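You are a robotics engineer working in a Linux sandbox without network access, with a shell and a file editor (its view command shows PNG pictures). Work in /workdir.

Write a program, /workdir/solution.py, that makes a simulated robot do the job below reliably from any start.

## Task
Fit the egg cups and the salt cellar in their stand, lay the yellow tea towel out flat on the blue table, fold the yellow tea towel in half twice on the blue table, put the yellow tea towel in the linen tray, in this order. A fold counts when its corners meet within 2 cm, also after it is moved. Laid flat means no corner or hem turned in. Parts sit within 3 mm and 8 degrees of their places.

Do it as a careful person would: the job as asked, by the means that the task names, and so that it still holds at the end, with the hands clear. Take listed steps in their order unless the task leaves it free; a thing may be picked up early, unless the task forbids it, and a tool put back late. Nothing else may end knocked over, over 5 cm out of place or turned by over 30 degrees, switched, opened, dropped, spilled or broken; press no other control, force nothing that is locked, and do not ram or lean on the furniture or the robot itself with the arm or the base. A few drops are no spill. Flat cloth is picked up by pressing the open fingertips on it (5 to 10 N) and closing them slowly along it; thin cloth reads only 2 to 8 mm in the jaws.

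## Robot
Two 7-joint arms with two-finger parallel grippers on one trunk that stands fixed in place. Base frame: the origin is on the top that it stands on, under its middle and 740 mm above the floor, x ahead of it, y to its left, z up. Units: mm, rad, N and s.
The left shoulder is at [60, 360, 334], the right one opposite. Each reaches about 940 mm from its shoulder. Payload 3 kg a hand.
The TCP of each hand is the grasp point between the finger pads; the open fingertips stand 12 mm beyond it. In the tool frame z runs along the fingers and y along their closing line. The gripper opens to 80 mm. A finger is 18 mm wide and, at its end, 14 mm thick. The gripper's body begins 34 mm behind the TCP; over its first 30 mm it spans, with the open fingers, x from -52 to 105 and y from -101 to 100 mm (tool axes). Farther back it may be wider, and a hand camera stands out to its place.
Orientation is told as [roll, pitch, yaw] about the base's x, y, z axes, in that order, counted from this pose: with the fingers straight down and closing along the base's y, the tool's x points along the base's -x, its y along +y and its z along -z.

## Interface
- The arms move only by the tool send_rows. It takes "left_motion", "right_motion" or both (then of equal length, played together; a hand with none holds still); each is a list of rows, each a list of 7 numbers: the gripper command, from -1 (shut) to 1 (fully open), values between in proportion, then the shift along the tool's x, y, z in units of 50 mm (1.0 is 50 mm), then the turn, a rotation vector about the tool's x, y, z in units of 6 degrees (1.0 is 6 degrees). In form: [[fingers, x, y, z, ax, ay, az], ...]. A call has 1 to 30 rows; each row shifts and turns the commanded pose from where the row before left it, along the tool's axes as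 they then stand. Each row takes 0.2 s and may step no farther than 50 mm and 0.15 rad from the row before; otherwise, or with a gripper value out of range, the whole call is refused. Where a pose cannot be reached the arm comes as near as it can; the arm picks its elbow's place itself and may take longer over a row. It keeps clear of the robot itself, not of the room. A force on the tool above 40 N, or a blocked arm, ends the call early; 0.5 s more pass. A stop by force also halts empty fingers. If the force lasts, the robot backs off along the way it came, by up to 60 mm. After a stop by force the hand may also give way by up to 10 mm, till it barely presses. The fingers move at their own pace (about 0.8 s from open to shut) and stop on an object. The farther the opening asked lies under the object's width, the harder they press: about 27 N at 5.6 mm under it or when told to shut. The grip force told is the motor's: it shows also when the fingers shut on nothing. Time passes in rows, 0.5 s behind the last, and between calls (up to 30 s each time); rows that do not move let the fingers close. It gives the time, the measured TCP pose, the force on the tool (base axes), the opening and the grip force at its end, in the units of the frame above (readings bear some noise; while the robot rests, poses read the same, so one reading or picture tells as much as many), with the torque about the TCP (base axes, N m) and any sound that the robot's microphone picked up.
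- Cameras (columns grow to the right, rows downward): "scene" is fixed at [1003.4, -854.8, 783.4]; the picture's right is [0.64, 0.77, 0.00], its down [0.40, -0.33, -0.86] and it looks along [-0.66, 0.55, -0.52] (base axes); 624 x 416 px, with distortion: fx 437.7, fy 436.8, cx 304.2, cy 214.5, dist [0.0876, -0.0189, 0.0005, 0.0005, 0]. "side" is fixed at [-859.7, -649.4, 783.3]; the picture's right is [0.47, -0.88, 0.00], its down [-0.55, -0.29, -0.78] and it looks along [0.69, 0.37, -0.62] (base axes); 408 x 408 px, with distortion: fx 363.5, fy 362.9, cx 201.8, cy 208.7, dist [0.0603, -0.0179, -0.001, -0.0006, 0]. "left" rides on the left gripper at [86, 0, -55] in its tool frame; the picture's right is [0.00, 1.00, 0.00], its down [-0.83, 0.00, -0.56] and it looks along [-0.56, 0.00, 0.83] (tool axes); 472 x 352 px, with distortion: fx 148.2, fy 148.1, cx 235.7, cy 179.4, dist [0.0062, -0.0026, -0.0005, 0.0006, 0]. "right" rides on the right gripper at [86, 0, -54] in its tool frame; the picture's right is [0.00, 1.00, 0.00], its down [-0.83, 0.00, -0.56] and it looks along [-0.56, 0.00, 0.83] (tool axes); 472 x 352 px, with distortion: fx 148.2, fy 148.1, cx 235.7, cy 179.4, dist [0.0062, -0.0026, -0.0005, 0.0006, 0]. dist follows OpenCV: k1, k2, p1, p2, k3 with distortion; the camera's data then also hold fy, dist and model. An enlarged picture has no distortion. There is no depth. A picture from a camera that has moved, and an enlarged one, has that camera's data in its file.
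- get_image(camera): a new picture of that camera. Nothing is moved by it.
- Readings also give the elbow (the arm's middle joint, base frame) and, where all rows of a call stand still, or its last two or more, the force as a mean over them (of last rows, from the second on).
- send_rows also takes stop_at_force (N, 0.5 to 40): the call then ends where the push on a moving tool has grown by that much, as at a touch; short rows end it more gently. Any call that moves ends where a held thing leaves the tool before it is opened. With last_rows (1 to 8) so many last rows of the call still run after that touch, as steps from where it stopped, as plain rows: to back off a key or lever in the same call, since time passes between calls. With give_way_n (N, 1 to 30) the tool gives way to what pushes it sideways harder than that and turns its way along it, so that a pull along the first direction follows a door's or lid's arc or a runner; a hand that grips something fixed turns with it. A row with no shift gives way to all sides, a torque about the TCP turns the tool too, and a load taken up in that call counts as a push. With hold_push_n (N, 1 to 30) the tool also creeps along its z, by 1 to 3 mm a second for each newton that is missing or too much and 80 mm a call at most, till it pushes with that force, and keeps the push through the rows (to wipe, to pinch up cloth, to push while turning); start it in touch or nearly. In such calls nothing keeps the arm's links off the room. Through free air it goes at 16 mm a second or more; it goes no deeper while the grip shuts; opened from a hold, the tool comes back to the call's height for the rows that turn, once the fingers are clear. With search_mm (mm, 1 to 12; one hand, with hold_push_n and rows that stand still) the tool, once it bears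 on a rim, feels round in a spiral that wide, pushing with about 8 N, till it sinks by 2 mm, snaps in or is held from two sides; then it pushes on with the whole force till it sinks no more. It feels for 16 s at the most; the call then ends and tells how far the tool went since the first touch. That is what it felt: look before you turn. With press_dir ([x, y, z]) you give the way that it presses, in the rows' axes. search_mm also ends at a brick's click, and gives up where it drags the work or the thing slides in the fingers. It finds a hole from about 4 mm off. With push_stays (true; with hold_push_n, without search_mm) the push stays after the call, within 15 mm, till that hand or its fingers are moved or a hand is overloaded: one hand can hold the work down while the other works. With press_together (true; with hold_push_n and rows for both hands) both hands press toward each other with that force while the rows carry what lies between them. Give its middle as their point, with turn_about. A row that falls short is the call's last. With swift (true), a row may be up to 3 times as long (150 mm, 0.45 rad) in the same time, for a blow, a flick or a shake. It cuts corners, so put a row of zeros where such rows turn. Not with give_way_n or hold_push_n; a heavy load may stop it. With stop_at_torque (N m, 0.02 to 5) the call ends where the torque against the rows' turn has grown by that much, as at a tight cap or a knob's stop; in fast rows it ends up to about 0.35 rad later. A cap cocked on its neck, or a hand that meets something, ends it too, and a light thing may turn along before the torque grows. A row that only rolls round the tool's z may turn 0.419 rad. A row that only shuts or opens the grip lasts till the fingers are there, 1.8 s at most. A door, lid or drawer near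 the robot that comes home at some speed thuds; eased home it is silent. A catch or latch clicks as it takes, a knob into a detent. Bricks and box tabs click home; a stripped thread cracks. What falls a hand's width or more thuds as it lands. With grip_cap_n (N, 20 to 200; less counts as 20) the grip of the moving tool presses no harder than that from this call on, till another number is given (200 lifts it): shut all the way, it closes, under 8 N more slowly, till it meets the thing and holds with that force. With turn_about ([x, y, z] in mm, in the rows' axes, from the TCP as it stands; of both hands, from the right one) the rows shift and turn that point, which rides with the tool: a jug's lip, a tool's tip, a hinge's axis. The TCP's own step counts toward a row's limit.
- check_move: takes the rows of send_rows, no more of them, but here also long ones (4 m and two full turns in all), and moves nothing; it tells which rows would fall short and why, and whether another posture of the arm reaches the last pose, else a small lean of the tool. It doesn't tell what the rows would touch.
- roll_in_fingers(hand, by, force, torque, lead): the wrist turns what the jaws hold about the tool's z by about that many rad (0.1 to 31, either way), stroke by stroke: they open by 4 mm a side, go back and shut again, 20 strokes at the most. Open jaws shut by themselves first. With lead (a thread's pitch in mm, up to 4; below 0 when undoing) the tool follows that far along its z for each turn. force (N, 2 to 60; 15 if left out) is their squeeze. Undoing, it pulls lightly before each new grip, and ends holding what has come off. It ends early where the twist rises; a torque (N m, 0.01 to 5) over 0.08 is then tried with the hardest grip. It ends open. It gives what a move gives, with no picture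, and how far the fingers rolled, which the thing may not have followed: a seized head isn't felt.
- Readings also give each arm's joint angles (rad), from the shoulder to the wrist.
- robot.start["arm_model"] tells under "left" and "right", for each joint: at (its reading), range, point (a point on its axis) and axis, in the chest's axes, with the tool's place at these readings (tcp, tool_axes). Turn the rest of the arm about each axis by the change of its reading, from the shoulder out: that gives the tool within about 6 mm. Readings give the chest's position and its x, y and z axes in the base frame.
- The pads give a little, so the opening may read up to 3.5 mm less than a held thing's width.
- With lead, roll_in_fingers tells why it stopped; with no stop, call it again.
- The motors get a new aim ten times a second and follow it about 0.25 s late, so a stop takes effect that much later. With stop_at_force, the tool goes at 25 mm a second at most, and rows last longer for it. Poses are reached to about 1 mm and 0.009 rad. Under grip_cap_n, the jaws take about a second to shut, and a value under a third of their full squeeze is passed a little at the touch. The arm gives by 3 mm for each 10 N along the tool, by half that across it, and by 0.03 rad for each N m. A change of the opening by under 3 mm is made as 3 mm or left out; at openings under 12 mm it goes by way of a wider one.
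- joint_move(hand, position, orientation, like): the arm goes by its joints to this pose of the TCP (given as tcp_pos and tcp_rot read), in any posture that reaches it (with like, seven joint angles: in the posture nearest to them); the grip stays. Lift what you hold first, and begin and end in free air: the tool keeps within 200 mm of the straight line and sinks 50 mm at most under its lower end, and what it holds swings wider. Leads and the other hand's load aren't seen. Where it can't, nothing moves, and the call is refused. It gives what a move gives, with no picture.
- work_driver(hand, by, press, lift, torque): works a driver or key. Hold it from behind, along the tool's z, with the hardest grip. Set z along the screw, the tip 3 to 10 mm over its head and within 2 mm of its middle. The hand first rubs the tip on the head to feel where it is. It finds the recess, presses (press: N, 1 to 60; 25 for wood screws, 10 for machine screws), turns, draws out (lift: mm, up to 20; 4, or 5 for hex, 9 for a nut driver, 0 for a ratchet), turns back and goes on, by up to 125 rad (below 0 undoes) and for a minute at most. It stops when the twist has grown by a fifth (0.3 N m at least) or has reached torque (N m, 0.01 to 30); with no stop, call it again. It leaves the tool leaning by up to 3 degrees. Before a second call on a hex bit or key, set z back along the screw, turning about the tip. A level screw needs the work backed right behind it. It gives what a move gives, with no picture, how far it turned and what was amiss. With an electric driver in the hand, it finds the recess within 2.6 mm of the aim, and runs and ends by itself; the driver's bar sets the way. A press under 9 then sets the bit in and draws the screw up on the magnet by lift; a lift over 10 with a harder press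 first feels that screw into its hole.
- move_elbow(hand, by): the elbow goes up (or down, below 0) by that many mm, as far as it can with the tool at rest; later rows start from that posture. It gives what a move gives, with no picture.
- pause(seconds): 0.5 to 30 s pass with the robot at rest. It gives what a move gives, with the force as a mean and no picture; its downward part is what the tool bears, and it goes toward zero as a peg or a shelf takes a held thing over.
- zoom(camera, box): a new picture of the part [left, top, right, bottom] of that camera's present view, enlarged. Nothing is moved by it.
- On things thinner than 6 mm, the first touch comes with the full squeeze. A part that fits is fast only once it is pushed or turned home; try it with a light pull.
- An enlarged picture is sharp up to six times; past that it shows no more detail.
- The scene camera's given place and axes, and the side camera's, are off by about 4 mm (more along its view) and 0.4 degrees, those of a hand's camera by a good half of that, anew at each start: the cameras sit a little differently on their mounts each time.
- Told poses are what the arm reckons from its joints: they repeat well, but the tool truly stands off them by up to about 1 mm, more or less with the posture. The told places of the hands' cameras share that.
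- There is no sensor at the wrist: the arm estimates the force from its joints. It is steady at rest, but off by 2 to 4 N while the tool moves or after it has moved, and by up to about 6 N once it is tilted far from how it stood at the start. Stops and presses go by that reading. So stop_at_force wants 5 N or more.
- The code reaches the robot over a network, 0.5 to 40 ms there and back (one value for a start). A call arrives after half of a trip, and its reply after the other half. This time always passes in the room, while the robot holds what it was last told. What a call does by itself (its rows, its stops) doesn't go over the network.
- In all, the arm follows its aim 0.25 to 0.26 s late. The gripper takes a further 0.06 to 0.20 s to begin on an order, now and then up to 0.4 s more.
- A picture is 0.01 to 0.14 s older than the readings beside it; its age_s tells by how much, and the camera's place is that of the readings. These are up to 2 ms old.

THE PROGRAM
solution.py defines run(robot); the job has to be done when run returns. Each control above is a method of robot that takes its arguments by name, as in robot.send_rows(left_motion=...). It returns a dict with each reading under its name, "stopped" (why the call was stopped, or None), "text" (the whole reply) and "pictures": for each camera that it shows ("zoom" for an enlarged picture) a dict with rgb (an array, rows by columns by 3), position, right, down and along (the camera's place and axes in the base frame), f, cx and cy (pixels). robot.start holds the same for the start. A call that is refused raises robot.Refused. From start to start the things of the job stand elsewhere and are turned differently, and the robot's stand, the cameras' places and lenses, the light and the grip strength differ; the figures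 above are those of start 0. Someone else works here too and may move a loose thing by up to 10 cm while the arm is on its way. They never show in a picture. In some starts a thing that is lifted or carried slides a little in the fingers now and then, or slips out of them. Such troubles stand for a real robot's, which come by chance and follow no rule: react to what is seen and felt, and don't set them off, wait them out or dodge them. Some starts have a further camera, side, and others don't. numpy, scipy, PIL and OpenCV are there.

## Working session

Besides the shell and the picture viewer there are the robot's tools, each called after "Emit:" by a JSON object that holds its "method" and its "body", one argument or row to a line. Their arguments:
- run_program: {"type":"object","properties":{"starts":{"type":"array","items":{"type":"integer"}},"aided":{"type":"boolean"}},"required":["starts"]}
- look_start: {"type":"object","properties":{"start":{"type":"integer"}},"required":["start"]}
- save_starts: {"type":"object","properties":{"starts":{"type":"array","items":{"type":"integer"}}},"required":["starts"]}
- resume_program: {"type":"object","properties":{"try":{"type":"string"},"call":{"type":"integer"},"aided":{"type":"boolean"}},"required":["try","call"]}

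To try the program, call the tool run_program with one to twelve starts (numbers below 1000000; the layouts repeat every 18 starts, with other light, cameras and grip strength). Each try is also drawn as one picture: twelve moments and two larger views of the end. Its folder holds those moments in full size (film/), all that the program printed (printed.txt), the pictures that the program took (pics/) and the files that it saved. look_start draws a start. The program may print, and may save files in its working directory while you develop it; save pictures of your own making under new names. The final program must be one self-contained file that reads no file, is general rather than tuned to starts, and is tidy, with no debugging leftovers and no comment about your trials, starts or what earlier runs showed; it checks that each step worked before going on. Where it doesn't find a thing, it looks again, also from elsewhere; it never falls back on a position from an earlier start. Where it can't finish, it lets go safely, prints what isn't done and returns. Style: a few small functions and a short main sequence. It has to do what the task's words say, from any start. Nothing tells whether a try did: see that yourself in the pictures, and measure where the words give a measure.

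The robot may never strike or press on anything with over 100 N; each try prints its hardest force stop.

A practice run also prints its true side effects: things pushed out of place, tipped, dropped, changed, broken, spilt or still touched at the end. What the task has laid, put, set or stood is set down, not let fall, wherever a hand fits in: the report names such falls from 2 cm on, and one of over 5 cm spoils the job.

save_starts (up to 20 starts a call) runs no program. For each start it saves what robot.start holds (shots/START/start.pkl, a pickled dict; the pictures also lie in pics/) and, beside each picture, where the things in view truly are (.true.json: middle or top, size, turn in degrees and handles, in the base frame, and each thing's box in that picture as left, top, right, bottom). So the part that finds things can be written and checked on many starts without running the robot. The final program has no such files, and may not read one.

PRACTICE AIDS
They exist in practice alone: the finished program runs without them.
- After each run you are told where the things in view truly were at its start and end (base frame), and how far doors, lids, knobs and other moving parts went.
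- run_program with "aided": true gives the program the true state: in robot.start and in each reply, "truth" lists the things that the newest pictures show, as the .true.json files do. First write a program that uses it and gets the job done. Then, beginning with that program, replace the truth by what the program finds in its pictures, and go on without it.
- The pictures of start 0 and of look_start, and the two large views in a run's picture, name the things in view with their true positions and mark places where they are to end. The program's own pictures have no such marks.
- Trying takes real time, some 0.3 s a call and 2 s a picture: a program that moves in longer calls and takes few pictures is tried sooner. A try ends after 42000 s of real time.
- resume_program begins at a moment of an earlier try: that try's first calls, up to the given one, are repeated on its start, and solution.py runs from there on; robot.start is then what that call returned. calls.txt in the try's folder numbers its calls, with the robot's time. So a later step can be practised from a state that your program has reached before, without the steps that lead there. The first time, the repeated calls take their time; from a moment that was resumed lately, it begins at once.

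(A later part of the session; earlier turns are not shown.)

```bash
cd /workdir/dev; sed -n 420,700p parts/f2_towel.py; cat parts/g_main.py
```

```text
            lay_out_by_flap(rig, table, other)


def stroke(rig, table, patch, ends, within, depth, draw_to=None):
    """Strokes shut fingers out toward corners and presses them down that far within these; may then draw those to an x."""
    paths, draws = {}, {}
    for h, k in ends.items():
        points = patch.corners[k] - np.outer((within + 46, within + 12, within), turned(unit(QUARTERS[k]), patch.turn))
        draws[h] = np.array([0.0 if draw_to is None else draw_to - patch.corners[k, 0], 0.0])
        last = table.pose(h, points[-1] + draws[h], 15, -SIDE[h] * np.pi / 2)
        paths[h] = [np.r_[table.at(point), tip_drop(last) + z, last[3:]] for point, z in zip(points, (11, 9, 3.5))]
    rig.opening.update(dict.fromkeys(ends, 0.0))
    rig.go({h: [table.pose(h, table.of(path[0]), 100, -SIDE[h] * np.pi / 2)] for h, path in paths.items()})
    rig.go({h: path[:1] for h, path in paths.items()}, step=22.0)
    rig.move({h: path[1:] for h, path in paths.items()}, step=7.0)
    rig.press(ends, depth)
    if draw_to is not None:
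        rig.move({h: [shifted(rig.aim[h], *draw @ table.axes, -0.3)] for h, draw in draws.items()}, step=6.0)
    rig.rise(ends, 35)
    rig.opening.update(dict.fromkeys(ends, 40.0))
    lift(rig, table, ends, 130)


def smooth_out(rig, table):
    """Draws the towel in over the front edge, which opens its hem, and presses down curled corners. Tells how it lies."""
    patch = survey(rig, table)
    for _ in range(2):
        if patch.area > 0.55 * TOWEL.prod() and patch.tips[:, 0].max() > FRONT - 5 and patch.corners[::3, 0].max() > NEAR_HEM + 5:
            stroke(rig, table, patch, NEAR_CORNER, 30, 2.3, NEAR_HEM)
            patch = survey_laid(rig, table)
    if patch.is_flat() or patch.flaws().max() > 21 or patch.curls.max() < 5:
        return patch
    for ends in (FAR_CORNER, NEAR_CORNER):
        curled = {h: k for h, k in ends.items() if patch.curls[k] > 5}
        if curled:
            stroke(rig, table, patch, curled, 6, 1.2)
    return survey(rig, table)


def flatten(rig, table, patch, way):
    """Lays the towel out flat, however it lies on the table. While it is not, it is turned over and laid out anew."""
    fresh, held, turns = None, True, 0
    if patch.area < 0.85 * TOWEL.prod() or patch.misfit(TOWEL) > 45:
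        hold_corners(rig, table, patch, way)
        fresh = upper_flap(rig, table)
        lay_out_by_flap(rig, table, fresh)
    for _ in range(RELAYS):
        patch = smooth_out(rig, table)
        if patch.is_flat():
            return patch
        if patch.area < 0.7 * TOWEL.prod():
            break
        if turns > (0 if patch.is_gathered() else 2):
            sound = min(HANDS, key=lambda h: patch.curls[FAR_CORNER[h]] - 10 * (h == fresh))
            relay_by_diagonal(rig, table, patch, sound)
            fresh, turns = OTHER[sound], 0
        else:
            held, turns = pinch_corners(rig, table, patch, NEAR_CORNER if held else FAR_CORNER, 31), turns + 1
            if held:
                lay_out(rig, table)
    raise Trouble("the towel does not lie flat")


# ---------------------------------------------------------------- folding the towel and putting it away

ONCE_FOLDED, TWICE_FOLDED = np.array([257.0, 355.0]), np.array([256.0, 179.0])
SLANT = 0.13
TRAY_BEHIND = np.array([3.0, 95.0, np.pi / 2])


def pinch_middle(rig, table, patch):
    """Takes the flat towel by the line that halves it, with the left hand near and the right one far."""
    way, hands = unit(patch.far - patch.near), HANDS
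    ends = {"left": patch.brink(patch.near, way), "right": patch.brink(patch.far, -way)}
    follow(rig, [table.pair((patch.near + patch.far) / 2, TOWEL[0] - 28, 200, turn) for turn in (0.4, 0.8, 1.2, 1.57)])
    for inset in (14, 18, 22):
        hands = pinch(rig, table, {h: (ends[h] + SIDE[h] * inset * way, across(way)) for h in hands}, 58.0)
        if not hands:
            return
        let_go(rig, table, hands, 58.0)
    raise Trouble("the towel cannot be picked up by its middle")


def hang_over_edge(rig, pair, centre, turn, z, y):
    """Takes the towel, hanging, out beyond the front edge, and turns it to face that. pair gives the hands' poses."""
    rig.raise_elbows()
    out = np.array([FRONT + 55, y])
    follow(rig, [pair(centre + (out - centre) * k * k, z, turn * (1 - k)) for k in np.linspace(0, 1, 7)[1:]], 40.0)
    rig.raise_elbows()
    check_hold(rig)


def fold_once(rig, table, patch):
    """Lets the towel hang from its middle, and draws it in over the front edge till just one corner stands over."""
    pinch_middle(rig, table, patch)
    (centre, span, turn), y = hold(rig, table), max(table.of(holes_of(table.stand, CUP))[:, 1].max() + 292, -10.0)

    def pair(xy, z, turn):
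        return table.pair(xy, span + 2, z, turn)

    follow(rig, [pair(centre, z, turn) for z in (128, 300)])
    hang_over_edge(rig, pair, centre, turn, 300, y + 30)
    follow(rig, [pair((FRONT + 55, y + 30), 135, 0.0)] + [pair((143, y) + out * heading(SLANT), z, SLANT)
                                                          for out, z in ((215, 110), (72, 55), (20, 30), (0, 22))], 28.0)
    check_hold(rig)
    rig.grip(HANDS, 24.0)
    rig.shift(HANDS, *-36 * heading(SLANT + table.angle), 14, step=10.0)
    patch = survey(rig, table, middle=y + 10, spread=165.0)
    if patch.misfit(ONCE_FOLDED) > 10:
        raise Trouble("the first fold is not true")
    return patch


def edge_pose(table, x, y, z, opening):
    """A pose of the right hand from beyond the front edge, with the tip of its lower finger at that point."""
    xy = table.at((FRONT + x, y))
    p = pose(xy, z, wrist_yaw("right", xy, np.pi / 2 + table.angle), -0.74 * table.axes[0])
    return shifted(p, *axes_of(p) @ [0.0, opening / 2, -12.0])


def grip_edge(rig, table, y):
    """Takes all the layers of the edge that stands over, by their faces."""
    hand = "right"
    joints, costs = present_space(rig, table, hand).best_postures(edge_pose(table, 30, y, 90, 80)[None, None])
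    if not np.isfinite(costs[0]) or not travel(rig, table, hand, joints[0]):
        raise Trouble("the right arm cannot get to the table's edge")
    rig.opening[hand] = 80.0
    rig.go({hand: [edge_pose(table, 64, y, 15, 80)]})
    rig.go({hand: [edge_pose(table, x, y, -36, 80) for x in (53, 8)]}, step=15.0)
    rig.go({hand: [edge_pose(table, x, y, z, 80) for x, z in ((6, 3), (0, 8))]}, step=6.0)
    rig.jaws({hand: [70, 60, 50, 40, 30, 20, 12]}, {hand: axes_of(rig.aim[hand])[:, 1] / 2})
    rig.grip([hand], 0.0)


def take_right_edge(rig, table, patch, layers, inset):
    """Takes the folded towel by its right edge. The left hand scoops up the corner at which the fold ties its layers."""
    for deeper in (0, 4, -2, 8):
        rest(rig, table, "right")
        far, near = patch.corners[2:]
        along = unit(far - near)
        point = patch.brink(near + 22 * along, across(along)) + (9 + deeper) * across(along)
        rig.go({"left": [table.pose("left", point, 200, 0.0)]})
        if not pinch(rig, table, {"left": (point, across(along))}, 42.0, layers, roll=0.09, sweep=-1.0, rise=17.0):
            grip_edge(rig, table, far[1] + inset)
            break
        let_go(rig, table, ["left"], 24.0)
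        patch = survey(rig, table, middle=patch.near[1], spread=165.0)
    check_hold(rig)
    return patch


def fold_again(rig, table, patch):
    """Carries the right edge of the doubled towel over onto its left one; the right hand turns over with it."""
    near_left, far_left, _, near_right = take_right_edge(rig, table, patch, 2, 16.0).corners
    first, turn = dict(rig.aim), angle_of(-across(near_left - near_right))
    grips = {h: turned(table.of(first[h]) - near_right, -turn) for h in HANDS}
    ends = {"left": lifted(near_left + turned(grips["left"] * [1, -1] + (0, 8), turn), 22.0),
            "right": lifted(near_left + (grips["right"][0] + 3) * unit(far_left - near_left) - 18 * across(heading(turn)), 25.0)}
    shares = np.linspace(0, 1, 13)[1:]
    fullness = np.where(shares < 0.5, 1.4, 1.15)
    arch = 150 * (1 - abs(2 * shares - 1) ** fullness) ** (1 / fullness)
    paths = {}
    for h, lean in (("left", (0.0, 0.0)), ("right", (-0.65, 0.2))):
        last = pose(table.at(ends[h][:2]), ends[h][2], first[h][3], np.array(lean) @ table.axes)
        paths[h] = first[h] + shares[:, None] * (last - first[h])
        paths[h][:, 2] += arch * (0.92 if h == "left" else 1.0)
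    paths["right"][:, 3] -= np.interp(shares, (0, 0.2, 0.7, 1), (0, 1.1, 1.7, 2.7))
    rig.go(paths, 24.0)
    check_hold(rig)
    rig.jaws({"left": [24.0], "right": [16.0]})
    away = np.r_[45 * table.axes[0], 15.0, 0.0, 0.25 * table.axes[0]]
    rig.go({"right": [rig.aim["right"] + away], "left": [shifted(rig.aim["left"], dz=30)]}, 14.0)
    rest(rig, table, "left")
    return twice_folded(rig, table)


def twice_folded(rig, table):
    patch = survey(rig, table)
    if patch.misfit(TWICE_FOLDED) > 13:
        raise Trouble("the second fold is not true")
    return patch


def draw_to_edge(rig, table, patch):
    """Sets the fingertips on the folded towel, by its fold, and draws it along till that stands over the front edge."""
    hand, (far, near) = "right", patch.corners[2:]
    along = unit(far - near)
    low = table.pose(hand, near + 165 * along + 18 * across(along), 21, angle_of(across(along)))
    rig.opening[hand] = 44.0
    rig.go({hand: [shifted(low, dz=70)]})
    rig.go({hand: [low]}, step=18.0)
    rig.press([hand], 1.6)
    way = (FRONT + 48 - TWICE_FOLDED[0] - near[0]) * along @ table.axes
    rig.move({hand: [rig.aim[hand] + [*way, -0.3, -0.08, 0.0, 0.0]]}, step=5.0)
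    rig.rise([hand], 40)


def load_tray(rig, table):
    """Brings the tray up behind the folded towel, lets that hang from its fold and draws it in over the rim."""
    slide_tray(rig, table, (135.0, 430.0, 0.1), (128.0, 425.0, 1.4), (45.0, 408.0, 1.4), (12.0, 260.0, 1.5), TRAY_BEHIND)
    take_right_edge(rig, table, twice_folded(rig, table), 3, 22.0)
    (centre, span, turn), (middle, angle) = hold(rig, table), table.tray
    aside = 114 - span / 2

    def pair(xy, z, turn):
        way = heading(np.pi / 2 + turn)
        twist, lean = [np.interp(z, (35, 90, 190), values) for values in ((0.0, 0.3, 0.75), (0.22, 0.25, 0.25))]
        return {"left": table.pose("left", xy + way * span / 2, z, turn - np.pi / 2, True, -0.2 * way),
                "right": table.pose("right", xy - way * span / 2, z, turn - twist, True, lean * way + 0.2 * across(way))}

    follow(rig, [pair(centre + (-20, 70), 190, turn)], 30.0)
    hang_over_edge(rig, pair, centre + (-20, 70), turn, 190, middle[1] + aside)
    follow(rig, [pair((x, middle[1] + aside), z, 0.0) for x, z in ((FRONT + 55, 93), (FRONT - 10, 75), (270, 55), (190, 60))], 28.0)
    follow(rig, [pair(middle + turned((aside, inward), angle), z, angle - np.pi / 2)
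                 for inward, z in ((-145, 75), (-80, 85), (10, 70), (49, 48), (62, 34))], 20.0)
    check_hold(rig)
    rig.jaws({"left": [30.0], "right": [56.0]})
    rig.rise(HANDS, 36)
    rig.shift(HANDS, *70 * table.axes[0], 80)


def towel_in_tray(view, table):
    """The towel in and round the tray, in the tray's frame. It is told from the wood by being lighter."""
    grid = lattice(-TRAY_HALF - 60, TRAY_HALF + 60, 1.5)
    colour, seen = top_view([view], lifted(table.at(table.tray[0] + turned(grid, table.tray[1])), TRAY_FLOOR + 4))
    green, warm = colour[..., 0] + colour[..., 2] / 3, seen & (colour[..., 1] > 0.25)
    yellow = cv2.morphologyEx((warm & (colour[..., 1] > 0.6) & (colour[..., 2] > 0.5)).astype(np.uint8), cv2.MORPH_OPEN, disc(3))
    wood = warm & (inside(grid, 0, 0, TRAY_HALF) > 0) & (cv2.dilate(yellow, disc(12)) == 0)
    light = warm & (green > (np.median(green[yellow > 0]) + np.median(green[wood])) / 2) if yellow.any() else yellow > 0
    cloth = (light.astype(np.uint8) | yellow) & cv2.dilate(yellow, disc(30))
    return Patch(grid, main_part(cv2.morphologyEx(cloth, cv2.MORPH_OPEN, disc(2)), yellow), colour)


def check_tray(rig, table):
    rest(rig, table, "right")
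    patch = towel_in_tray(see_tray(rig, table), table)
    if (abs(patch.points) > TRAY_HALF + 3).any():
        raise Trouble("the towel does not lie within the tray")
    return patch


def check_folds(patch):
    """A layer that has slid shows as a step at the corner where all of them end, or as too wide a towel."""
    if patch.misfit(TWICE_FOLDED) > 11 or patch.curls[NEAR_CORNER["right"]] > 10 or patch.sides[0] > 188:
        raise Trouble("the folds have not held")


def empty_tray(rig, table):
    """Draws the towel out of the tray, if it is there, and leaves it on the table."""
    for _ in range(3):
        rest(rig, table, "right")
        view = see_tray(rig, table)
        try:
            points = towel_in_tray(view, table).points
        except Trouble:
            return
        points = points[(abs(points) < TRAY_HALF - 35).all(1)]
        if len(points) < 100:
            return
        point = table.tray[0] + turned(nearest(points, points.mean(0)), table.tray[1])
        rig.go({"left": [table.pose("left", point, 170, -np.pi / 2)]})
        if not pinch(rig, table, {"left": (point, np.array([1.0, 0.0]))}, 50.0, layers=6, wary=True):
            rig.go({"left": [table.pose("left", xy, z, -np.pi / 2, True) for xy, z in ((point, 480), ((290, -60), 480), ((290, -60), 130))]})
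        let_go(rig, table, ["left"])


# ---------------------------------------------------------------- the job

ROUNDS = 14


def find_towel(rig, table, attempt):
    """The towel on the blue table, fetched there if need be, and the way in which to look for a corner of it."""
    try:
        patch = survey(rig, table)
        if patch.area > 12000:
            folded = min(patch.misfit(TWICE_FOLDED), patch.misfit(ONCE_FOLDED)) < 30
            return patch, (1.0, 1.0) if folded else heading(2.4 * attempt - 1.6)
    except Trouble:
        pass
    rest(rig, table, "left")
    fetch_towel(rig, table)
    return survey(rig, table), (1.0, 0.25)


def drop_towel(rig, table):
    """Puts down what the hands hold of the towel, in the middle of the table, and lifts them."""
    held = [h for h in HANDS if rig.holds(h)]
    for h in set(HANDS) - set(held):
        with contextlib.suppress(Trouble):
            rig.grip([h], 40.0)
            rig.rise([h], max(0.0, 160 - rig.aim[h][2]), 24.0)
            if held:
                rest(rig, table, h)
    if held:
        with contextlib.suppress(Trouble):
            lift(rig, table, held, 300)
            for x, z in ((200.0, 330), (90.0, 120)):
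                pair = table.pair(np.array([x, MIDDLE]), min(hold(rig, table)[1], 300) if len(held) > 1 else 0, z)
                rig.go({h: [pair[h]] for h in held}, 36.0)
        with contextlib.suppress(Trouble):
            let_go(rig, table, held)
        rig.grip(held, 40.0)


def put_towel_away(rig, table):
    """Lays the towel out, folds it twice and puts it in the tray; if anything goes wrong, it begins again."""
    for attempt in range(ROUNDS):
        try:
            if attempt:
                empty_tray(rig, table)
            slide_tray(rig, table, TRAY_ASIDE)
            patch = fold_once(rig, table, flatten(rig, table, *find_towel(rig, table, attempt)))
            draw_to_edge(rig, table, fold_again(rig, table, patch))
            load_tray(rig, table)
            return check_folds(check_tray(rig, table))
        except (Trouble, ValueError, IndexError) as trouble:
            print("Beginning again with the towel, because", trouble)
            drop_towel(rig, table)
    raise Trouble("the towel is not folded and in the tray")


def run(robot):
    rig = Rig(robot)
    table = find_table(rig)
    try:
        fill_stand(rig, table)
        see_tray(rig, table)
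        home = np.r_[table.tray]
        try:
            put_towel_away(rig, table)
        finally:
            slide_tray(rig, table, (160.0, 280.0, home[2]), home)
        check_tray(rig, table)
    except Trouble as trouble:
        print("The job is not done:", trouble)
        drop_towel(rig, table)
```

```bash
cd /workdir/dev; cat parts/e3_fit.py
```

```text
# ---------------------------------------------------------------- fitting the parts in their stand

PITCHES = np.array([0.0, 0.2, -0.2, 0.4, -0.4, 0.6, -0.6, 0.8, -0.8, -1.0])
FITTING_PITCHES = 4
NEAREST_HOLE = 160.0
STAND_LIMIT = np.array([320.0, -298.0])
SURVEYS = 16
# Where a hole is sought in turn: ahead of where the camera sees it, and to the left of that.
NUDGES = [(0, 0), (1.7, 0), (-1.7, 0), (0.5, 1.6), (0.5, -1.6), (3.2, 0), (-3.2, 0)]
LYING_GRIP = 43.0
# For taking a part that lies: whether the hand's camera looks toward its top (1) or its foot (-1), and the hand's pitch.
LYING_TAKES = list(itertools.product((1, -1), (0.4, 0.25, 0.0, -0.4, -0.8)))


class Reach:
    """A way for a hand to come down on a point: its pose there, its posture above, and what that costs."""

    def __init__(self, hand, low, joints, cost, anew):
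        self.hand, self.low, self.joints, self.cost, self.anew = hand, low, joints, cost, anew

    def approach(self, rig, table):
        """Brings the hand above the point, with another heading if the first will not do. Tells whether it could."""
        rest(rig, table, OTHER[self.hand])
        for _ in range(3):
            if travel(rig, table, self.hand, self.joints):
                self.low[3] = wrap(self.low[3], rig.aim[self.hand][3])
                if rig.can({self.hand: [self.low]}):
                    return True
            self.shun(table)
            other = self.anew()
            if other.cost > self.cost + 45:
                break
            self.low, self.joints = other.low, other.joints
        return False

    def shun(self, table):
        table.shunned[self.hand] = table.shunned[self.hand][-7:] + [self.joints]


def backed(low):
    """A pose above another, from which the fingers point at it."""
    return shifted(low, dz=80.0) - np.concatenate([85 * axes_of(low)[..., :2, 2], 0 * low[..., 2:]], -1)


def straight(low):
    return [shifted(low, dz=80.0), low, backed(low)]


def slanting(low):
    return [backed(low), low]


def sideways(low):
    return [low + np.pad(80 * across(heading(low[:, 3])), ((0, 0), (0, 4))), low]


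def fan(xy, z, pitches):
    return np.array([[pitched(xy, z, yaw, pitch) for yaw in YAWS] for pitch in pitches])


def reaches(rig, table, hand, rows, things, path=straight, margin=24.0):
    """For each row of poses, the best way for a hand to come to one of them by that kind of path."""
    low = rows.reshape(-1, 6)
    space = Space(table, hand, rest_posture(table, OTHER[hand]), things)
    joints, costs = space.best_postures(np.stack(path(low), 1), margin)
    costs += np.nan_to_num(abs(joints[:, 6] - joints_of(rig, hand)[6]) + joints[:, 0] ** 4 / 2) + 15 * length(low[:, 4:])
    best = costs.reshape(len(rows), -1).argmin(1) + np.arange(len(rows)) * rows.shape[1]
    return [Reach(hand, low[k].copy(), joints[k], costs[k], lambda row=row: reaches(rig, table, hand, row[None], things, path, margin)[0])
            for k, row in zip(best, rows)]


def come_to(rig, table, rows, things, path=straight):
    """Brings whichever hand is fittest to the beginning of a reach, and tells that; or None."""
    options = sorted((r for hand in HANDS for r in reaches(rig, table, hand, rows, things, path)), key=lambda r: r.cost)
    return next((r for r in options if r.cost < 160 and r.approach(rig, table)), None)


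def free_spot(table, setting, part):
    """A bare place on the table that both hands reach with ease."""
    grid = lattice((100, -200), (320, 200), 10.0).reshape(-1, 2)
    others = [p.xy for p in setting.others(part)] + [*holes_of(setting.stand, CUP)]
    room = np.minimum(length(grid[:, None] - table.of(others)).min(1), 30 - inside(grid, *table.tray, TRAY_HALF))
    return table.at(grid[np.argmin(length(grid - [200, -50]) + 5 * np.maximum(0, 130 - room))])


def standing_moves(rig, table, setting, part, hole):
    """Ways to take a part and bring it to a hole or, if that is too awkward, to a free spot; each with its cost."""
    kind, things, spot = part.kind, setting.things(part), free_spot(table, setting, part)
    for hand in HANDS:
        idle = 8 * (length(joints_of(rig, hand) - rest_posture(table, hand)) < 0.2)
        takes = reaches(rig, table, hand, fan(part.xy, part.floor + kind.grip, PITCHES), things, slanting)
        if hole is not None:
            puts = reaches(rig, table, hand, fan(hole, HOLE_FLOOR + kind.grip, PITCHES[:FITTING_PITCHES]), things)
            yield from ((take.cost + put.cost + idle, take, put, True) for take, put in zip(takes, puts))
        if length(spot - part.xy) > 40:
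            puts = reaches(rig, table, hand, fan(spot, kind.grip, PITCHES), things)
            yield from ((take.cost + put.cost + idle + 40, take, put, False) for take, put in zip(takes, puts))


def slab(centre, angle, half, top):
    """Balls that cover the top of a low, rectangular thing."""
    return lifted(lifted(centre + turned(lattice(12 - half, half, 27.0).reshape(-1, 2), angle), top - 18), 19.0)


def fallen_moves(rig, table, setting, part):
    """Ways to take a part that lies and to stand it on a free spot or, if that is too awkward, to lay it there."""
    (*xy, z), (turn, rise), spot = part.along(LYING_GRIP), part.lie[3:], free_spot(table, setting, part)
    things = setting.things(part) + [slab(*setting.stand, STAND.half, STAND_TOP),
                                     slab(table.at(table.tray[0]), table.tray[1] + table.angle, TRAY_HALF, 30.0)]
    rows = np.array([[pitched(xy, max(z, 17.0), turn + np.pi * (side < 0), pitch)] for side, pitch in LYING_TAKES])
    for hand in HANDS:
        takes = reaches(rig, table, hand, rows, things, slanting, 10.0)
        for final_rise, height, detour in ((1.47, LYING_GRIP, 0), (part.kind.lying_rise, 22.0, 60)):
            pitches = [pitch + side * (final_rise - rise) for side, pitch in LYING_TAKES]
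            puts = reaches(rig, table, hand, fan(spot, height, pitches), things, straight, 10.0)
            yield from ((take.cost + put.cost + detour, take, put, False) for take, put in zip(takes, puts))


def look_closely(rig, hand, part, reach):
    """Where a part stands, if it is still within that reach of where it was seen."""
    view = look(rig, hand, square(part.xy, reach + 45, 30))
    found = part.kind.find([view], lattice(part.xy - reach, part.xy + reach, 0.6), part.floor)
    if not found:
        raise Trouble(f"{part.kind.name} is no longer where it was")
    return found[0]


def take_part(rig, part, reach):
    hand, low, high = reach.hand, reach.low, rig.aim[reach.hand]
    if part.lie is None:
        low[:2] = part.xy = look_closely(rig, hand, part, 28.0)
    rig.opening[hand] = part.kind.opening
    rig.go({hand: [shifted(low, *(-45 * axes_of(low)[:, 2]))]}, step=16.0)
    if rig.move({hand: [low]}, stop_at_force=10.0):
        raise Trouble(f"the fingers met something on their way to {part.kind.name}")
    rig.grip([hand], 0.0)
    withdraw(rig, hand, [shifted(low, dz=14), high])
    check_part(rig, hand)


def check_part(rig, hand):
    if rig.width(hand) < 15 or not rig.holds(hand):
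        raise Trouble("the part is not in the fingers")


def release_part(rig, hand, kind):
    """Opens the fingers and takes them up along their own line."""
    low = rig.aim[hand] = rig.measured(hand)
    rig.grip([hand], min(rig.width(hand) + 12, kind.opening))
    withdraw(rig, hand, [shifted(low, dz=24), backed(low)])


def set_down(rig, hand, kind, low):
    """Lowers a part till it stands on whatever is under it."""
    rig.move({hand: [shifted(low, dz=14)]}, step=24.0, stop_at_force=12.0)
    rig.move({hand: [shifted(low, dz=-6)]}, step=3.0, stop_at_force=6.0)
    release_part(rig, hand, kind)


def refit_stand(rig, hand, setting):
    view = look(rig, hand, square(setting.stand[0], 90, STAND_TOP))
    centre, angle, plain = STAND.fit([view], *setting.stand)
    if plain < 0.25 or length(centre - setting.stand[0]) > 18:
        raise Trouble("the stand is no longer where it was")
    setting.stand = centre, angle
    return view


def seat_part(rig, setting, kind, reach):
    """Brings the foot of the part over its hole, by seeing the two together, and lowers it in."""
    hand, low, hang = reach.hand, reach.low, kind.grip
    view = refit_stand(rig, hand, setting)
    hole = round_edge(view, nearest(holes_of(setting.stand, kind), low[:2]), 6.0, STAND_TOP, kind.hole, 2.2, [-1.0, 0.0, 0.0])
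    tcp = rig.measured(hand)
    offset = round_edge(look(rig, hand, square(tcp[:2], 30, tcp[2] - hang)), tcp[:2], 8.0, tcp[2] - hang, kind.foot, 1.3) - tcp[:2]
    offset -= 0.75 * heading(low[3]) + 1.8 * low[4:]
    for nudge in NUDGES:
        above = np.r_[hole - offset, STAND_TOP + hang + 10, low[3:]]
        if rig.move({hand: [above]}, step=5.0, stop_at_force=12.0) and rig.aim[hand][2] > above[2] + 4:
            raise Trouble("something is in the way over the hole")
        check_part(rig, hand)
        hole = round_edge(look(rig, hand, square(hole, 30, STAND_TOP)), hole, 3.0, STAND_TOP, kind.hole, 1.2, [-1.0, 0.0, 0.0])
        aim = np.r_[hole - offset + turned(nudge, low[3]), STAND_TOP + hang + 3, low[3:]]
        rig.go({hand: [aim]}, step=4.0)
        rig.aim[hand] = rig.measured(hand)
        rig.move({hand: [aim, shifted(aim, dz=HOLE_FLOOR - STAND_TOP - 3.5)]}, step=2.0, stop_at_force=6.0)
        if rig.measured(hand)[2] - hang < HOLE_FLOOR + 3.5:
            setting.seated.append(Part(kind, nearest(holes_of(setting.stand, kind), hole), HOLE_FLOOR))
            return release_part(rig, hand, kind)
    raise Trouble(f"{kind.name} does not go into its hole")


def move_part(rig, table, setting, part, moves):
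    """Carries out the best of such moves that has a free way. Tells whether there was one."""
    for cost, take, put, direct in sorted(moves, key=lambda move: move[0])[:14]:
        space = Space(table, take.hand, rest_posture(table, OTHER[take.hand]))
        if cost < 200 and space.way(take.joints, put.joints) and take.approach(rig, table):
            break
    else:
        return False
    hand, kind = take.hand, part.kind
    try:
        take_part(rig, part, take)
        if not put.approach(rig, table):
            raise Trouble(f"the arm cannot bring {kind.name} to its place")
        check_part(rig, hand)
        if direct:
            setting.loose.remove(part)
            seat_part(rig, setting, kind, put)
            return True
    except Trouble:
        if rig.holds(hand) and take.approach(rig, table):
            set_down(rig, hand, kind, take.low)
        take.shun(table)
        put.shun(table)
        raise
    set_down(rig, hand, kind, put.low)
    part.xy, part.floor = put.low[:2], 0.0
    return True


def pick_up_fallen(rig, table, setting, part):
    """Sees from two places whether a part lies, and how; if so, takes it to a free spot. Tells whether it did."""
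    reach = come_to(rig, table, backed(fan(part.xy, 70.0, (0.0, -0.3, -0.6))), setting.things(), sideways)
    if reach:
        rig.grip([reach.hand], 80.0)
        views = [look(rig, reach.hand, square(part.xy, 70, 20))]
        rig.go({reach.hand: [reach.low]})
        views.append(look(rig, reach.hand, square(part.xy, 70, 20)))
        guesses = [p.lie for p in [part] + setting.lying(part.kind, views, lattice(part.xy - 39, part.xy + 40, 3.0)) if p.lie is not None]
        lie, plain = max((part.kind.fit_lying(views, guess) for guess in guesses[:2]), key=lambda fit: fit[1], default=(None, 0.0))
        if plain < 0.35 or abs(lie[4]) > 0.8:
            reach.shun(table)
            return False
        part.xy, part.lie = lie[:2], lie
    return part.lie is not None and move_part(rig, table, setting, part, fallen_moves(rig, table, setting, part))


def ease_stand(rig, table, setting):
    """Draws the stand a little aside, if its holes are too near an arm's foot or if it is in the towel's way."""
    (centre, angle), shifts = setting.stand, lattice((-110, -110), (111, 111), 2.0).reshape(-1, 2)
    nearness = NEAREST_HOLE - length(holes_of(setting.stand, CUP) + shifts[:, None] - SHOULDER["right"][:2]).min(1)
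    faults = np.c_[length(shifts), nearness, length(table.eased + shifts) - 42, table.of(centre + shifts) - STAND_LIMIT]
    shift = shifts[np.argmin(np.maximum(0, faults) @ [1, 3, 5, 10, 10])]
    if length(shift) < 8 or setting.seated:
        return
    for part in setting.loose:
        if inside(part.xy, centre + shift, angle, STAND.half) > -(35 if part.kind is CUP else 75):
            move_part(rig, table, setting, part, standing_moves(rig, table, setting, part, None))
    point = centre + 42 * heading(wrap(angle, angle_of(shift), np.pi / 2))
    reach = come_to(rig, table, fan(point, STAND_TOP + 13, [0.0]), setting.things())
    if reach:
        hand = reach.hand
        refit_stand(rig, hand, setting)
        rig.opening[hand] = 0.0
        rig.go({hand: [shifted(reach.low, dz=3)]}, step=16.0)
        rig.press([hand], 3.0)
        rig.move({hand: [shifted(rig.aim[hand], *shift)]}, step=4.0)
        drawn = (rig.measured(hand) - reach.low)[:2]
        rig.rise([hand], 110, step=24.0)
        rig.grip([hand], CUP.opening)
        setting.stand, table.eased = (centre + drawn, angle), table.eased + drawn
        refit_stand(rig, hand, setting)


def fit_parts(rig, table, setting):
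    """Fits the parts that stand about: the cups first, and beginning with those nearest to the stand."""
    ease_stand(rig, table, setting)
    for _ in range(10):
        parts = sorted(setting.loose, key=lambda p: (-p.floor, p.kind is SALT, length(p.xy - setting.stand[0])))
        if not any(move_part(rig, table, setting, p, standing_moves(rig, table, setting, p, setting.hole_for(p))) for p in parts):
            return


def fill_stand(rig, table):
    """Works on the parts, and looks at them anew, till all of them sit in their stand."""
    seated = []
    for attempt in range(SURVEYS):
        try:
            setting = survey_parts(rig, table, attempt, any(p.kind is SALT for p in seated))
            seated = setting.seated
            if len(seated) == 5:
                table.stand, table.obstacles = setting.stand, np.vstack([table.obstacles, *setting.things()])
                table.shunned = {h: [] for h in HANDS}
                return
            doubtful = [part for part in setting.loose if part.kind is SALT and attempt]
            if not any(pick_up_fallen(rig, table, setting, part) for part in setting.fallen + doubtful):
                fit_parts(rig, table, setting)
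        except (Trouble, ValueError, IndexError) as trouble:
            print("Looking again, because", trouble)
            for hand in HANDS:
                if rig.aim[hand][2] < 120:
                    with contextlib.suppress(Trouble):
                        release_part(rig, hand, CUP)
    raise Trouble("not all the parts sit in their stand")
```

```bash
cd /workdir/dev; cat e52.py; echo -----; cat e53.py; echo ----; cat var.txt; cat build.sh; cat resume.py
```

```text
def trial(rig,T,name,xy,yaw,opening,depth,lean=(0,0),elbow=0,h='left',**opt):
    p=T.pose(h,xy,15,yaw,lean=lean); p[2]=tip_drop(p)+4.2
    rig.opening[h]=opening
    rig.go({h:[T.pose(h,xy,70,yaw)]}); rig.raise_elbows([h])
    rig.go({h:[shifted(p,dz=12)]},step=20.0)
    if elbow: rig.call('move_elbow',hand=h,by=elbow)
    rig.move({h:[p]},step=6.0)
    off=rig.measured(h)[2]-p[2]; z0=p[2]-2.1; out=[]; g=p.copy(); g[2]=z0-depth-off
    for i in range(3):
        why=rig.move({h:[g]+[shifted(g,dx=0.01*k) for k in range(8)]},step=0.6,**opt)
        out.append('%.1f/%d%s'%(rig.measured(h)[2]-z0,rig.force(h)[2],'!'+why.split(' at ')[1][:3]+'r'+why.split('row ')[1][:2] if why and 'limit' in why else '?' if why else ''))
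    rep(name,'d',depth,'L%.2f'%length(p[4:]),'e',S(rig.state[h+'_elbow']),'off %.1f'%off,*out)
    rig.rise([h],30)
@guarded
def run(robot):
    rig,T=resumed(robot); H=-np.pi/2
    L=eval(open('/workdir/dev/var.txt').read())
    for a,k in L:
        try: trial(rig,T,*a,**k)
        except Trouble as e: rep(a[0],e)
-----
def drag(rig,T,a,b,h='left'):
    rig.opening[h]=0.0
    rig.go({h:[T.pose(h,a,100,-np.pi/2)]}); rig.go({h:[T.pose(h,a,30,-np.pi/2)]},20.0); rig.move({h:[T.pose(h,a,16.5,-np.pi/2)]},5.0); rig.press([h],2.0)
    p=T.pose(h,b,rig.aim[h][2],-np.pi/2); p[2]+=tip_drop(p)-12; rig.move({h:[p]},8.0); rep('dragged z',rig.measured(h)[2]); rig.rise([h],40); rig.call('get_image',camera='scene'); rep(S(tc()))
@guarded
def run(robot):
    rig,T=resumed(robot); H=-np.pi/2
    rest(rig,T,'right')
    L=eval(open('/workdir/dev/var.txt').read())
    for a,k in L:
        try: (drag if len(a)==2 else trial)(rig,T,*a,**k)
        except Trouble as e: rep(a[0],e)
----
[(((272,-143),(45,130)),{}),(('a',(45,130),0,0.,2.8),{}),(('b',(45,130),0,0.,1.3),{}),(('c',(45,130),0,0.,2.8,(0.3,0)),{}),(('e',(45,130),0,0.,4.5),{}),(('d',(45,130),0,0.,2.8,(0,0),-80),{}),
(((45,130),(90,310)),{}),(('f',(90,310),H,0.,2.8,(0,0.3)),{}),(('f0',(90,310),H,0.,2.8),{}),(('g',(90,310),H,0.,1.3,(0,0.3)),{}),(('j',(90,310),H,0.,4.5,(0,0.3)),{}),(('k',(90,310),H,0.,2.8,(0,0.3)),dict(give_way_n=12.0)),(('h',(90,310),H,0.,2.8,(0,0.3),-150),{})]
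#!/bin/bash
cd /workdir/dev; cat parts/*.py devlib.py "$@" > ../solution.py; (cd /tmp; python3 -c "import runpy; runpy.run_path('/workdir/solution.py'); print('loads')"); date
def variant():
    try:
        f='/workdir/dev/var.txt'; v=open(f).read().split('\n'); open(f,'w').write('\n'.join(v[1:])); rep('VAR',v[0]); return eval('dict(%s)'%v[0])
    except Exception as e: rep('novar',repr(e)); return {}
def resumed(robot):
    rig=Rig(robot); L=START%18
    T=Dev.table=Table((210,-100),0) if L in(2,4,6,8,11,13,16,17) else Table((290,134),-np.pi/4) if L in(0,5,7,15) else Table((290,205),-np.pi/4)
    P=robot.start.setdefault('pictures',{})
    for c in('scene','left','right'):
        if c not in P: P[c]=rig.call('get_image',camera=c)['pictures'][c]
    r=true_tray(T) if 'linen tray inside' in Dev.truth else TRAY_ASIDE; T.tray=(r[:2],r[2]); T.stand=true_stand(); rig.opening={h:0. if rig.state[h+'_grip_force']>5 else rig.width(h) for h in HANDS}
    return rig,T
```

```bash
cd /workdir/dev; python3 t80.py 087 088 2>&1 | tail -30; cat t71.py; python3 t71.py 088 | tail -60
```

```text
draw_to_edge         0/0     0/0     0/0     0/0     0/0     0/2    0/14
fetch_towel          0/0     3/9     1/4     0/0     0/0     0/6     0/3
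pinch_corners      20/35     4/9     1/1    3/30    0/77    0/66    0/72
pinch_middle         0/0     0/1   13/15     7/7     0/3     0/0    0/27
pinch_tip           2/12     0/0     0/0     2/6    0/40    0/64   0/114
stroke              4/15   20/46     0/2     5/9    0/15    0/22     0/8
take_right_edge      0/0     0/0     0/0     0/4    0/24    0/22    0/38
r 388 69 0 | l 173 -55 1 | r 188 47 0 | l 397 -57 2 | l 204 -56 0 | r 194 57 0 | l 172 -50 0 | l 202 -55 0 | r 177 52 0 | r 414 75 0 | l 169 -53 2 | r 186 47 0 | l 210 -54 0 | l 198 -58 0 | r 206 55 0 | r 410 -28 0 | r 378 63 2 | r 398 32 0 | import sys,re,glob
for f in sorted(sum([glob.glob('/workdir/runs/%s_start*/log.txt'%r) for r in sys.argv[1:]],[])):
    L=[l for l in open(f) if l[0]=='#' or l.startswith('REP !')]; calls={l.split()[0].rstrip(':.'):l for l in open(f.replace('log','calls'))}
    for i,l in enumerate(L):
        m=re.search(r'stopped in row (\d+) \((\w)\w+ hand\): the force on the tool passed its limit at (\d+)',l)
        if not m: continue
        def st(l):
            k=re.search(r' %s \[(.*?)\] F\[(.*?)\] w(\S+)/'%m[2],l)
            if not k: return None
            return [float(v) for v in k[1].split()],eval(k[2]),float(k[3])
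        j=i-1
        while not st(L[j]): j-=1
        a,b=st(L[j]),st(l); again='+' if 'its limit' in L[j] else ''
        print(f.split('/')[3][-3:],l.split()[0],L[i+1].split()[-1][-7:],m[2],m[3]+'N r'+m[1],'xy%d,%d'%tuple(a[0][:2]),'z%.1f'%a[0][2],'L%d'%max(abs(a[0][4]),abs(a[0][5])),'F%d'%a[1][2],'w%d>%d'%(a[2],b[2]),again)
215 #593 corners l 52N r1 xy106,291 z13.5 L1 F-1 w38>31 
215 #616 stroke r 60N r1 xy85,-112 z17.1 L26 F5 w0>0 
215 #630 stroke r 81N r3 xy35,-113 z17.1 L26 F4 w0>0 
215 #631 stroke r 55N r1 xy35,-112 z17.7 L26 F0 w0>0 +
215 #667 corners r 83N r2 xy31,-98 z15.8 L19 F10 w50>36 
215 #668 corners r 42N r1 xy32,-97 z17.3 L19 F2 w36>36 +
215 #669 corners r 44N r1 xy31,-97 z16.7 L19 F0 w36>30 +
215 #670 corners r 73N r2 xy31,-97 z15.9 L19 F7 w30>30 +
215 #671 corners r 50N r1 xy32,-96 z16.7 L19 F0 w30>25 +
215 #691 stroke l 102N r3 xy83,320 z16.4 L26 F5 w0>0 
215 #704 stroke r 58N r3 xy36,-155 z17.8 L37 F-2 w0>0 
215 #706 stroke l 48N r1 xy28,315 z16.9 L25 F-2 w0>0 
216 #366 at_part l 55N r4 xy351,-373 z133.5 L9 F1 w44>0 
216 #536 stroke r 56N r2 xy95,-124 z14.8 L0 F1 w0>0 
216 #537 stroke r 46N r1 xy94,-124 z14.7 L0 F1 w0>0 +
216 #571 _middle l 51N r2 xy23,117 z14.4 L0 F2 w58>58 
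218 #276 stroke r 52N r2 xy112,-145 z16.9 L33 F3 w0>0 
218 #299 stroke l 61N r1 xy100,314 z16.5 L26 F7 w0>0 
218 #319 corners l 48N r2 xy31,305 z15.5 L23 F6 w50>37 
218 #321 corners l 47N r1 xy31,304 z15.7 L23 F4 w37>33 
218 #324 corners r 49N r1 xy26,-136 z16.5 L31 F1 w33>30 
218 #370 corners l 49N r2 xy116,355 z14.3 L6 F4 w50>37 
218 #371 corners l 62N r3 xy115,356 z14.4 L6 F0 w37>37 +
218 #395 stroke l 70N r3 xy87,337 z16.9 L31 F3 w0>0 
218 #396 stroke l 61N r1 xy87,336 z18.2 L31 F0 w0>0 +
218 #409 stroke l 54N r3 xy89,337 z17.0 L31 F3 w0>0 
218 #410 stroke r 52N r1 xy79,-134 z17.7 L31 F0 w0>0 +
218 #438 corners r 48N r2 xy79,-126 z15.3 L15 F10 w50>34 
218 #439 corners r 44N r3 xy80,-125 z16.7 L15 F3 w34>34 +
218 #440 corners r 47N r8 xy79,-125 z16.0 L15 F2 w34>2 +
218 #441 corners r 79N r2 xy80,-125 z15.9 L15 F11 w2>2 +
218 #480 _middle l 48N r4 xy29,128 z14.5 L0 F3 w57>27 
220 #223 nch_tip r 58N r1 xy140,-17 z13.7 L1 F0 w2>2 
220 #224 nch_tip r 52N r1 xy141,-17 z13.7 L1 F0 w2>2 +
220 #300 _middle l 48N r1 xy24,105 z14.3 L0 F3 w57>48 
226 #371 stroke r 51N r3 xy128,-160 z14.6 L0 F0 w0>0 
226 #538 _middle l 55N r1 xy25,120 z13.8 L0 F5 w58>58 
227 #423 _middle l 57N r2 xy28,112 z14.1 L0 F4 w58>42 
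227 #424 _middle l 44N r1 xy28,112 z13.6 L0 F28 w42>42 +
229 #231 stroke l 50N r1 xy104,308 z16.2 L23 F5 w0>0 
229 #599 stroke l 48N r2 xy102,327 z17.6 L28 F3 w0>0 
229 #613 corners l 57N r3 xy50,308 z17.2 L20 F2 w49>49 
229 #637 stroke r 56N r1 xy108,-109 z16.2 L25 F31 w0>0 
229 #652 stroke r 52N r1 xy34,-109 z17.4 L25 F0 w0>0 
229 #693 corners l 49N r3 xy41,346 z15.7 L31 F11 w49>27 
229 #694 corners l 53N r3 xy40,344 z17.4 L31 F3 w27>27 +
229 #695 corners l 50N r7 xy40,344 z16.9 L31 F2 w27>2 +
229 #697 corners r 68N r8 xy27,-94 z16.3 L22 F1 w3>3 
229 #720 stroke r 67N r3 xy118,-163 z16.6 L37 F8 w0>0 
229 #721 stroke l 54N r1 xy80,306 z17.6 L22 F2 w0>0 +
229 #734 stroke l 63N r3 xy84,308 z16.4 L23 F4 w0>0 
229 #772 corners r 64N r1 xy60,-155 z15.9 L31 F10 w49>44 
229 #773 corners r 58N r1 xy60,-154 z17.0 L31 F2 w44>44 +
229 #795 stroke r 67N r1 xy102,-127 z16.9 L30 F2 w0>0 
229 #796 stroke l 47N r1 xy110,343 z17.7 L32 F2 w0>0 +
231 #298 stroke r 55N r4 xy104,-126 z14.3 L0 F2 w0>0 
231 #317 stroke r 75N r4 xy38,-127 z14.6 L0 F-1 w0>0 
231 #389 _middle l 46N r3 xy19,106 z14.1 L0 F4 w57>57 
235 #398 h_towel r 57N r2 xy33,-791 z14.4 L0 F6 w56>41 
235 #575 _middle l 69N r4 xy25,99 z14.4 L0 F2 w58>58 
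```

```bash
cd /workdir/runs; for r in 089 090 091; do cat ${r}_start220/rep.txt | cut -c1-170; done
```

```text
a d 2.3 L0.00 e [204,221,592] off -1.8 -1.5/0 -1.5/0 -1.5/0
b d 1.0 L0.00 e [203,222,593] off -1.1 -0.6/-1 -0.6/-1 -0.6/-1
c d 2.3 L0.30 e [49,143,578] off -1.0 -1.5/1 -1.5/1 -1.5/1
e d 4.0 L0.00 e [141,183,596] off -0.3 -1.7/2 -1.7/4 -1.7/4
d d 2.3 L0.00 e [330,352,518] off -1.0 -1.5/0 -1.5/0 -1.5/0
f d 2.3 L0.13 e [233,341,610] off 0.3 -1.8/0 -1.8/0 -1.8/0
g d 1.0 L0.13 e [233,347,611] off 0.1 -0.1/-1 -0.1/-1 -0.1/-1
j d 4.0 L0.13 e [236,349,609] off 0.5 -1.9/3 -1.9/3 -1.9/3
k d 2.3 L0.13 e [238,355,608] off 1.0 -1.8/-1 -1.8/-1 -1.8/0
h d 2.3 L0.13 e [266,491,551] off 1.7 -1.8/1 -1.8/1 -1.8/1
i d 2.3 L0.13 e [266,491,551] off 2.2 -1.7/3 -1.7/3 -1.7/3
dragged z 14.3
[[381,-186,4],[280,-107,1],[83,37,1],[46,175,17]]
!60 N  #17 
!54 N  #18 
!61 N  #19 
a d 2.8 L0.00 e [161,200,600] off -1.4 0.5/1!60 r8  0.9/0!54 r9  0.9/0!61 r5 
!53 N  #24 
b d 1.3 L0.00 e [162,199,599] off -0.4 -0.1/4!53 r13 0.1/2 0.1/2
!63 N  #31 
!58 N  #32 
!57 N  #33 
c d 2.8 L0.30 e [58,145,580] off -0.2 0.6/2!63 r10 0.2/0!58 r6  0.2/1!57 r5 
!70 N  #38 
!51 N  #39 
!63 N  #40 
e d 4.5 L0.00 e [156,196,600] off -0.1 -0.1/0!70 r9  0.4/2!51 r6  0.2/0!63 r6 
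d d 2.8 L0.00 e [329,360,519] off -0.4 -0.5/2 -0.7/16 -0.4/24
dragged z 14.3
!91 N  #57 
!53 N  #58 
[[354,-73,4],[261,31,1],[102,185,1],[84,363,1]]
!51 N  #64 
!48 N  #65 
!77 N  #66 
f d 2.8 L0.30 e [233,341,611] off -0.2 -0.1/0!51 r7  -0.0/-1!48 r5  -0.5/3!77 r5 
!54 N  #71 
!61 N  #72 
!58 N  #73 
f0 d 2.8 L0.13 e [237,356,608] off 0.0 -0.4/0!54 r10 -0.3/1!61 r4  -0.4/0!58 r3 
!48 N  #78 
g d 1.3 L0.30 e [234,345,610] off -0.0 -0.1/0!48 r14 -0.4/3 -0.4/3
!63 N  #85 
!58 N  #86 
!53 N  #87 
j d 4.5 L0.30 e [234,347,610] off -0.0 -0.7/2!63 r8  -0.7/28!58 r4  0.5/0!53 r4 
!77 N  #92 
!71 N  #93 
!50 N  #94 
k d 2.8 L0.30 e [236,349,609] off -1.0 -0.4/0!77 r8  -0.7/30!71 r5  -0.3/2!50 r4 
!50 N  #100 
!68 N  #101 
!52 N  #102 
h d 2.8 L0.30 e [284,493,531] off 1.2 -0.4/4!50 r12 1.0/0!68 r6  -0.2/0!52 r1 cat: 089_start220/rep.txt: No such file or directory
```

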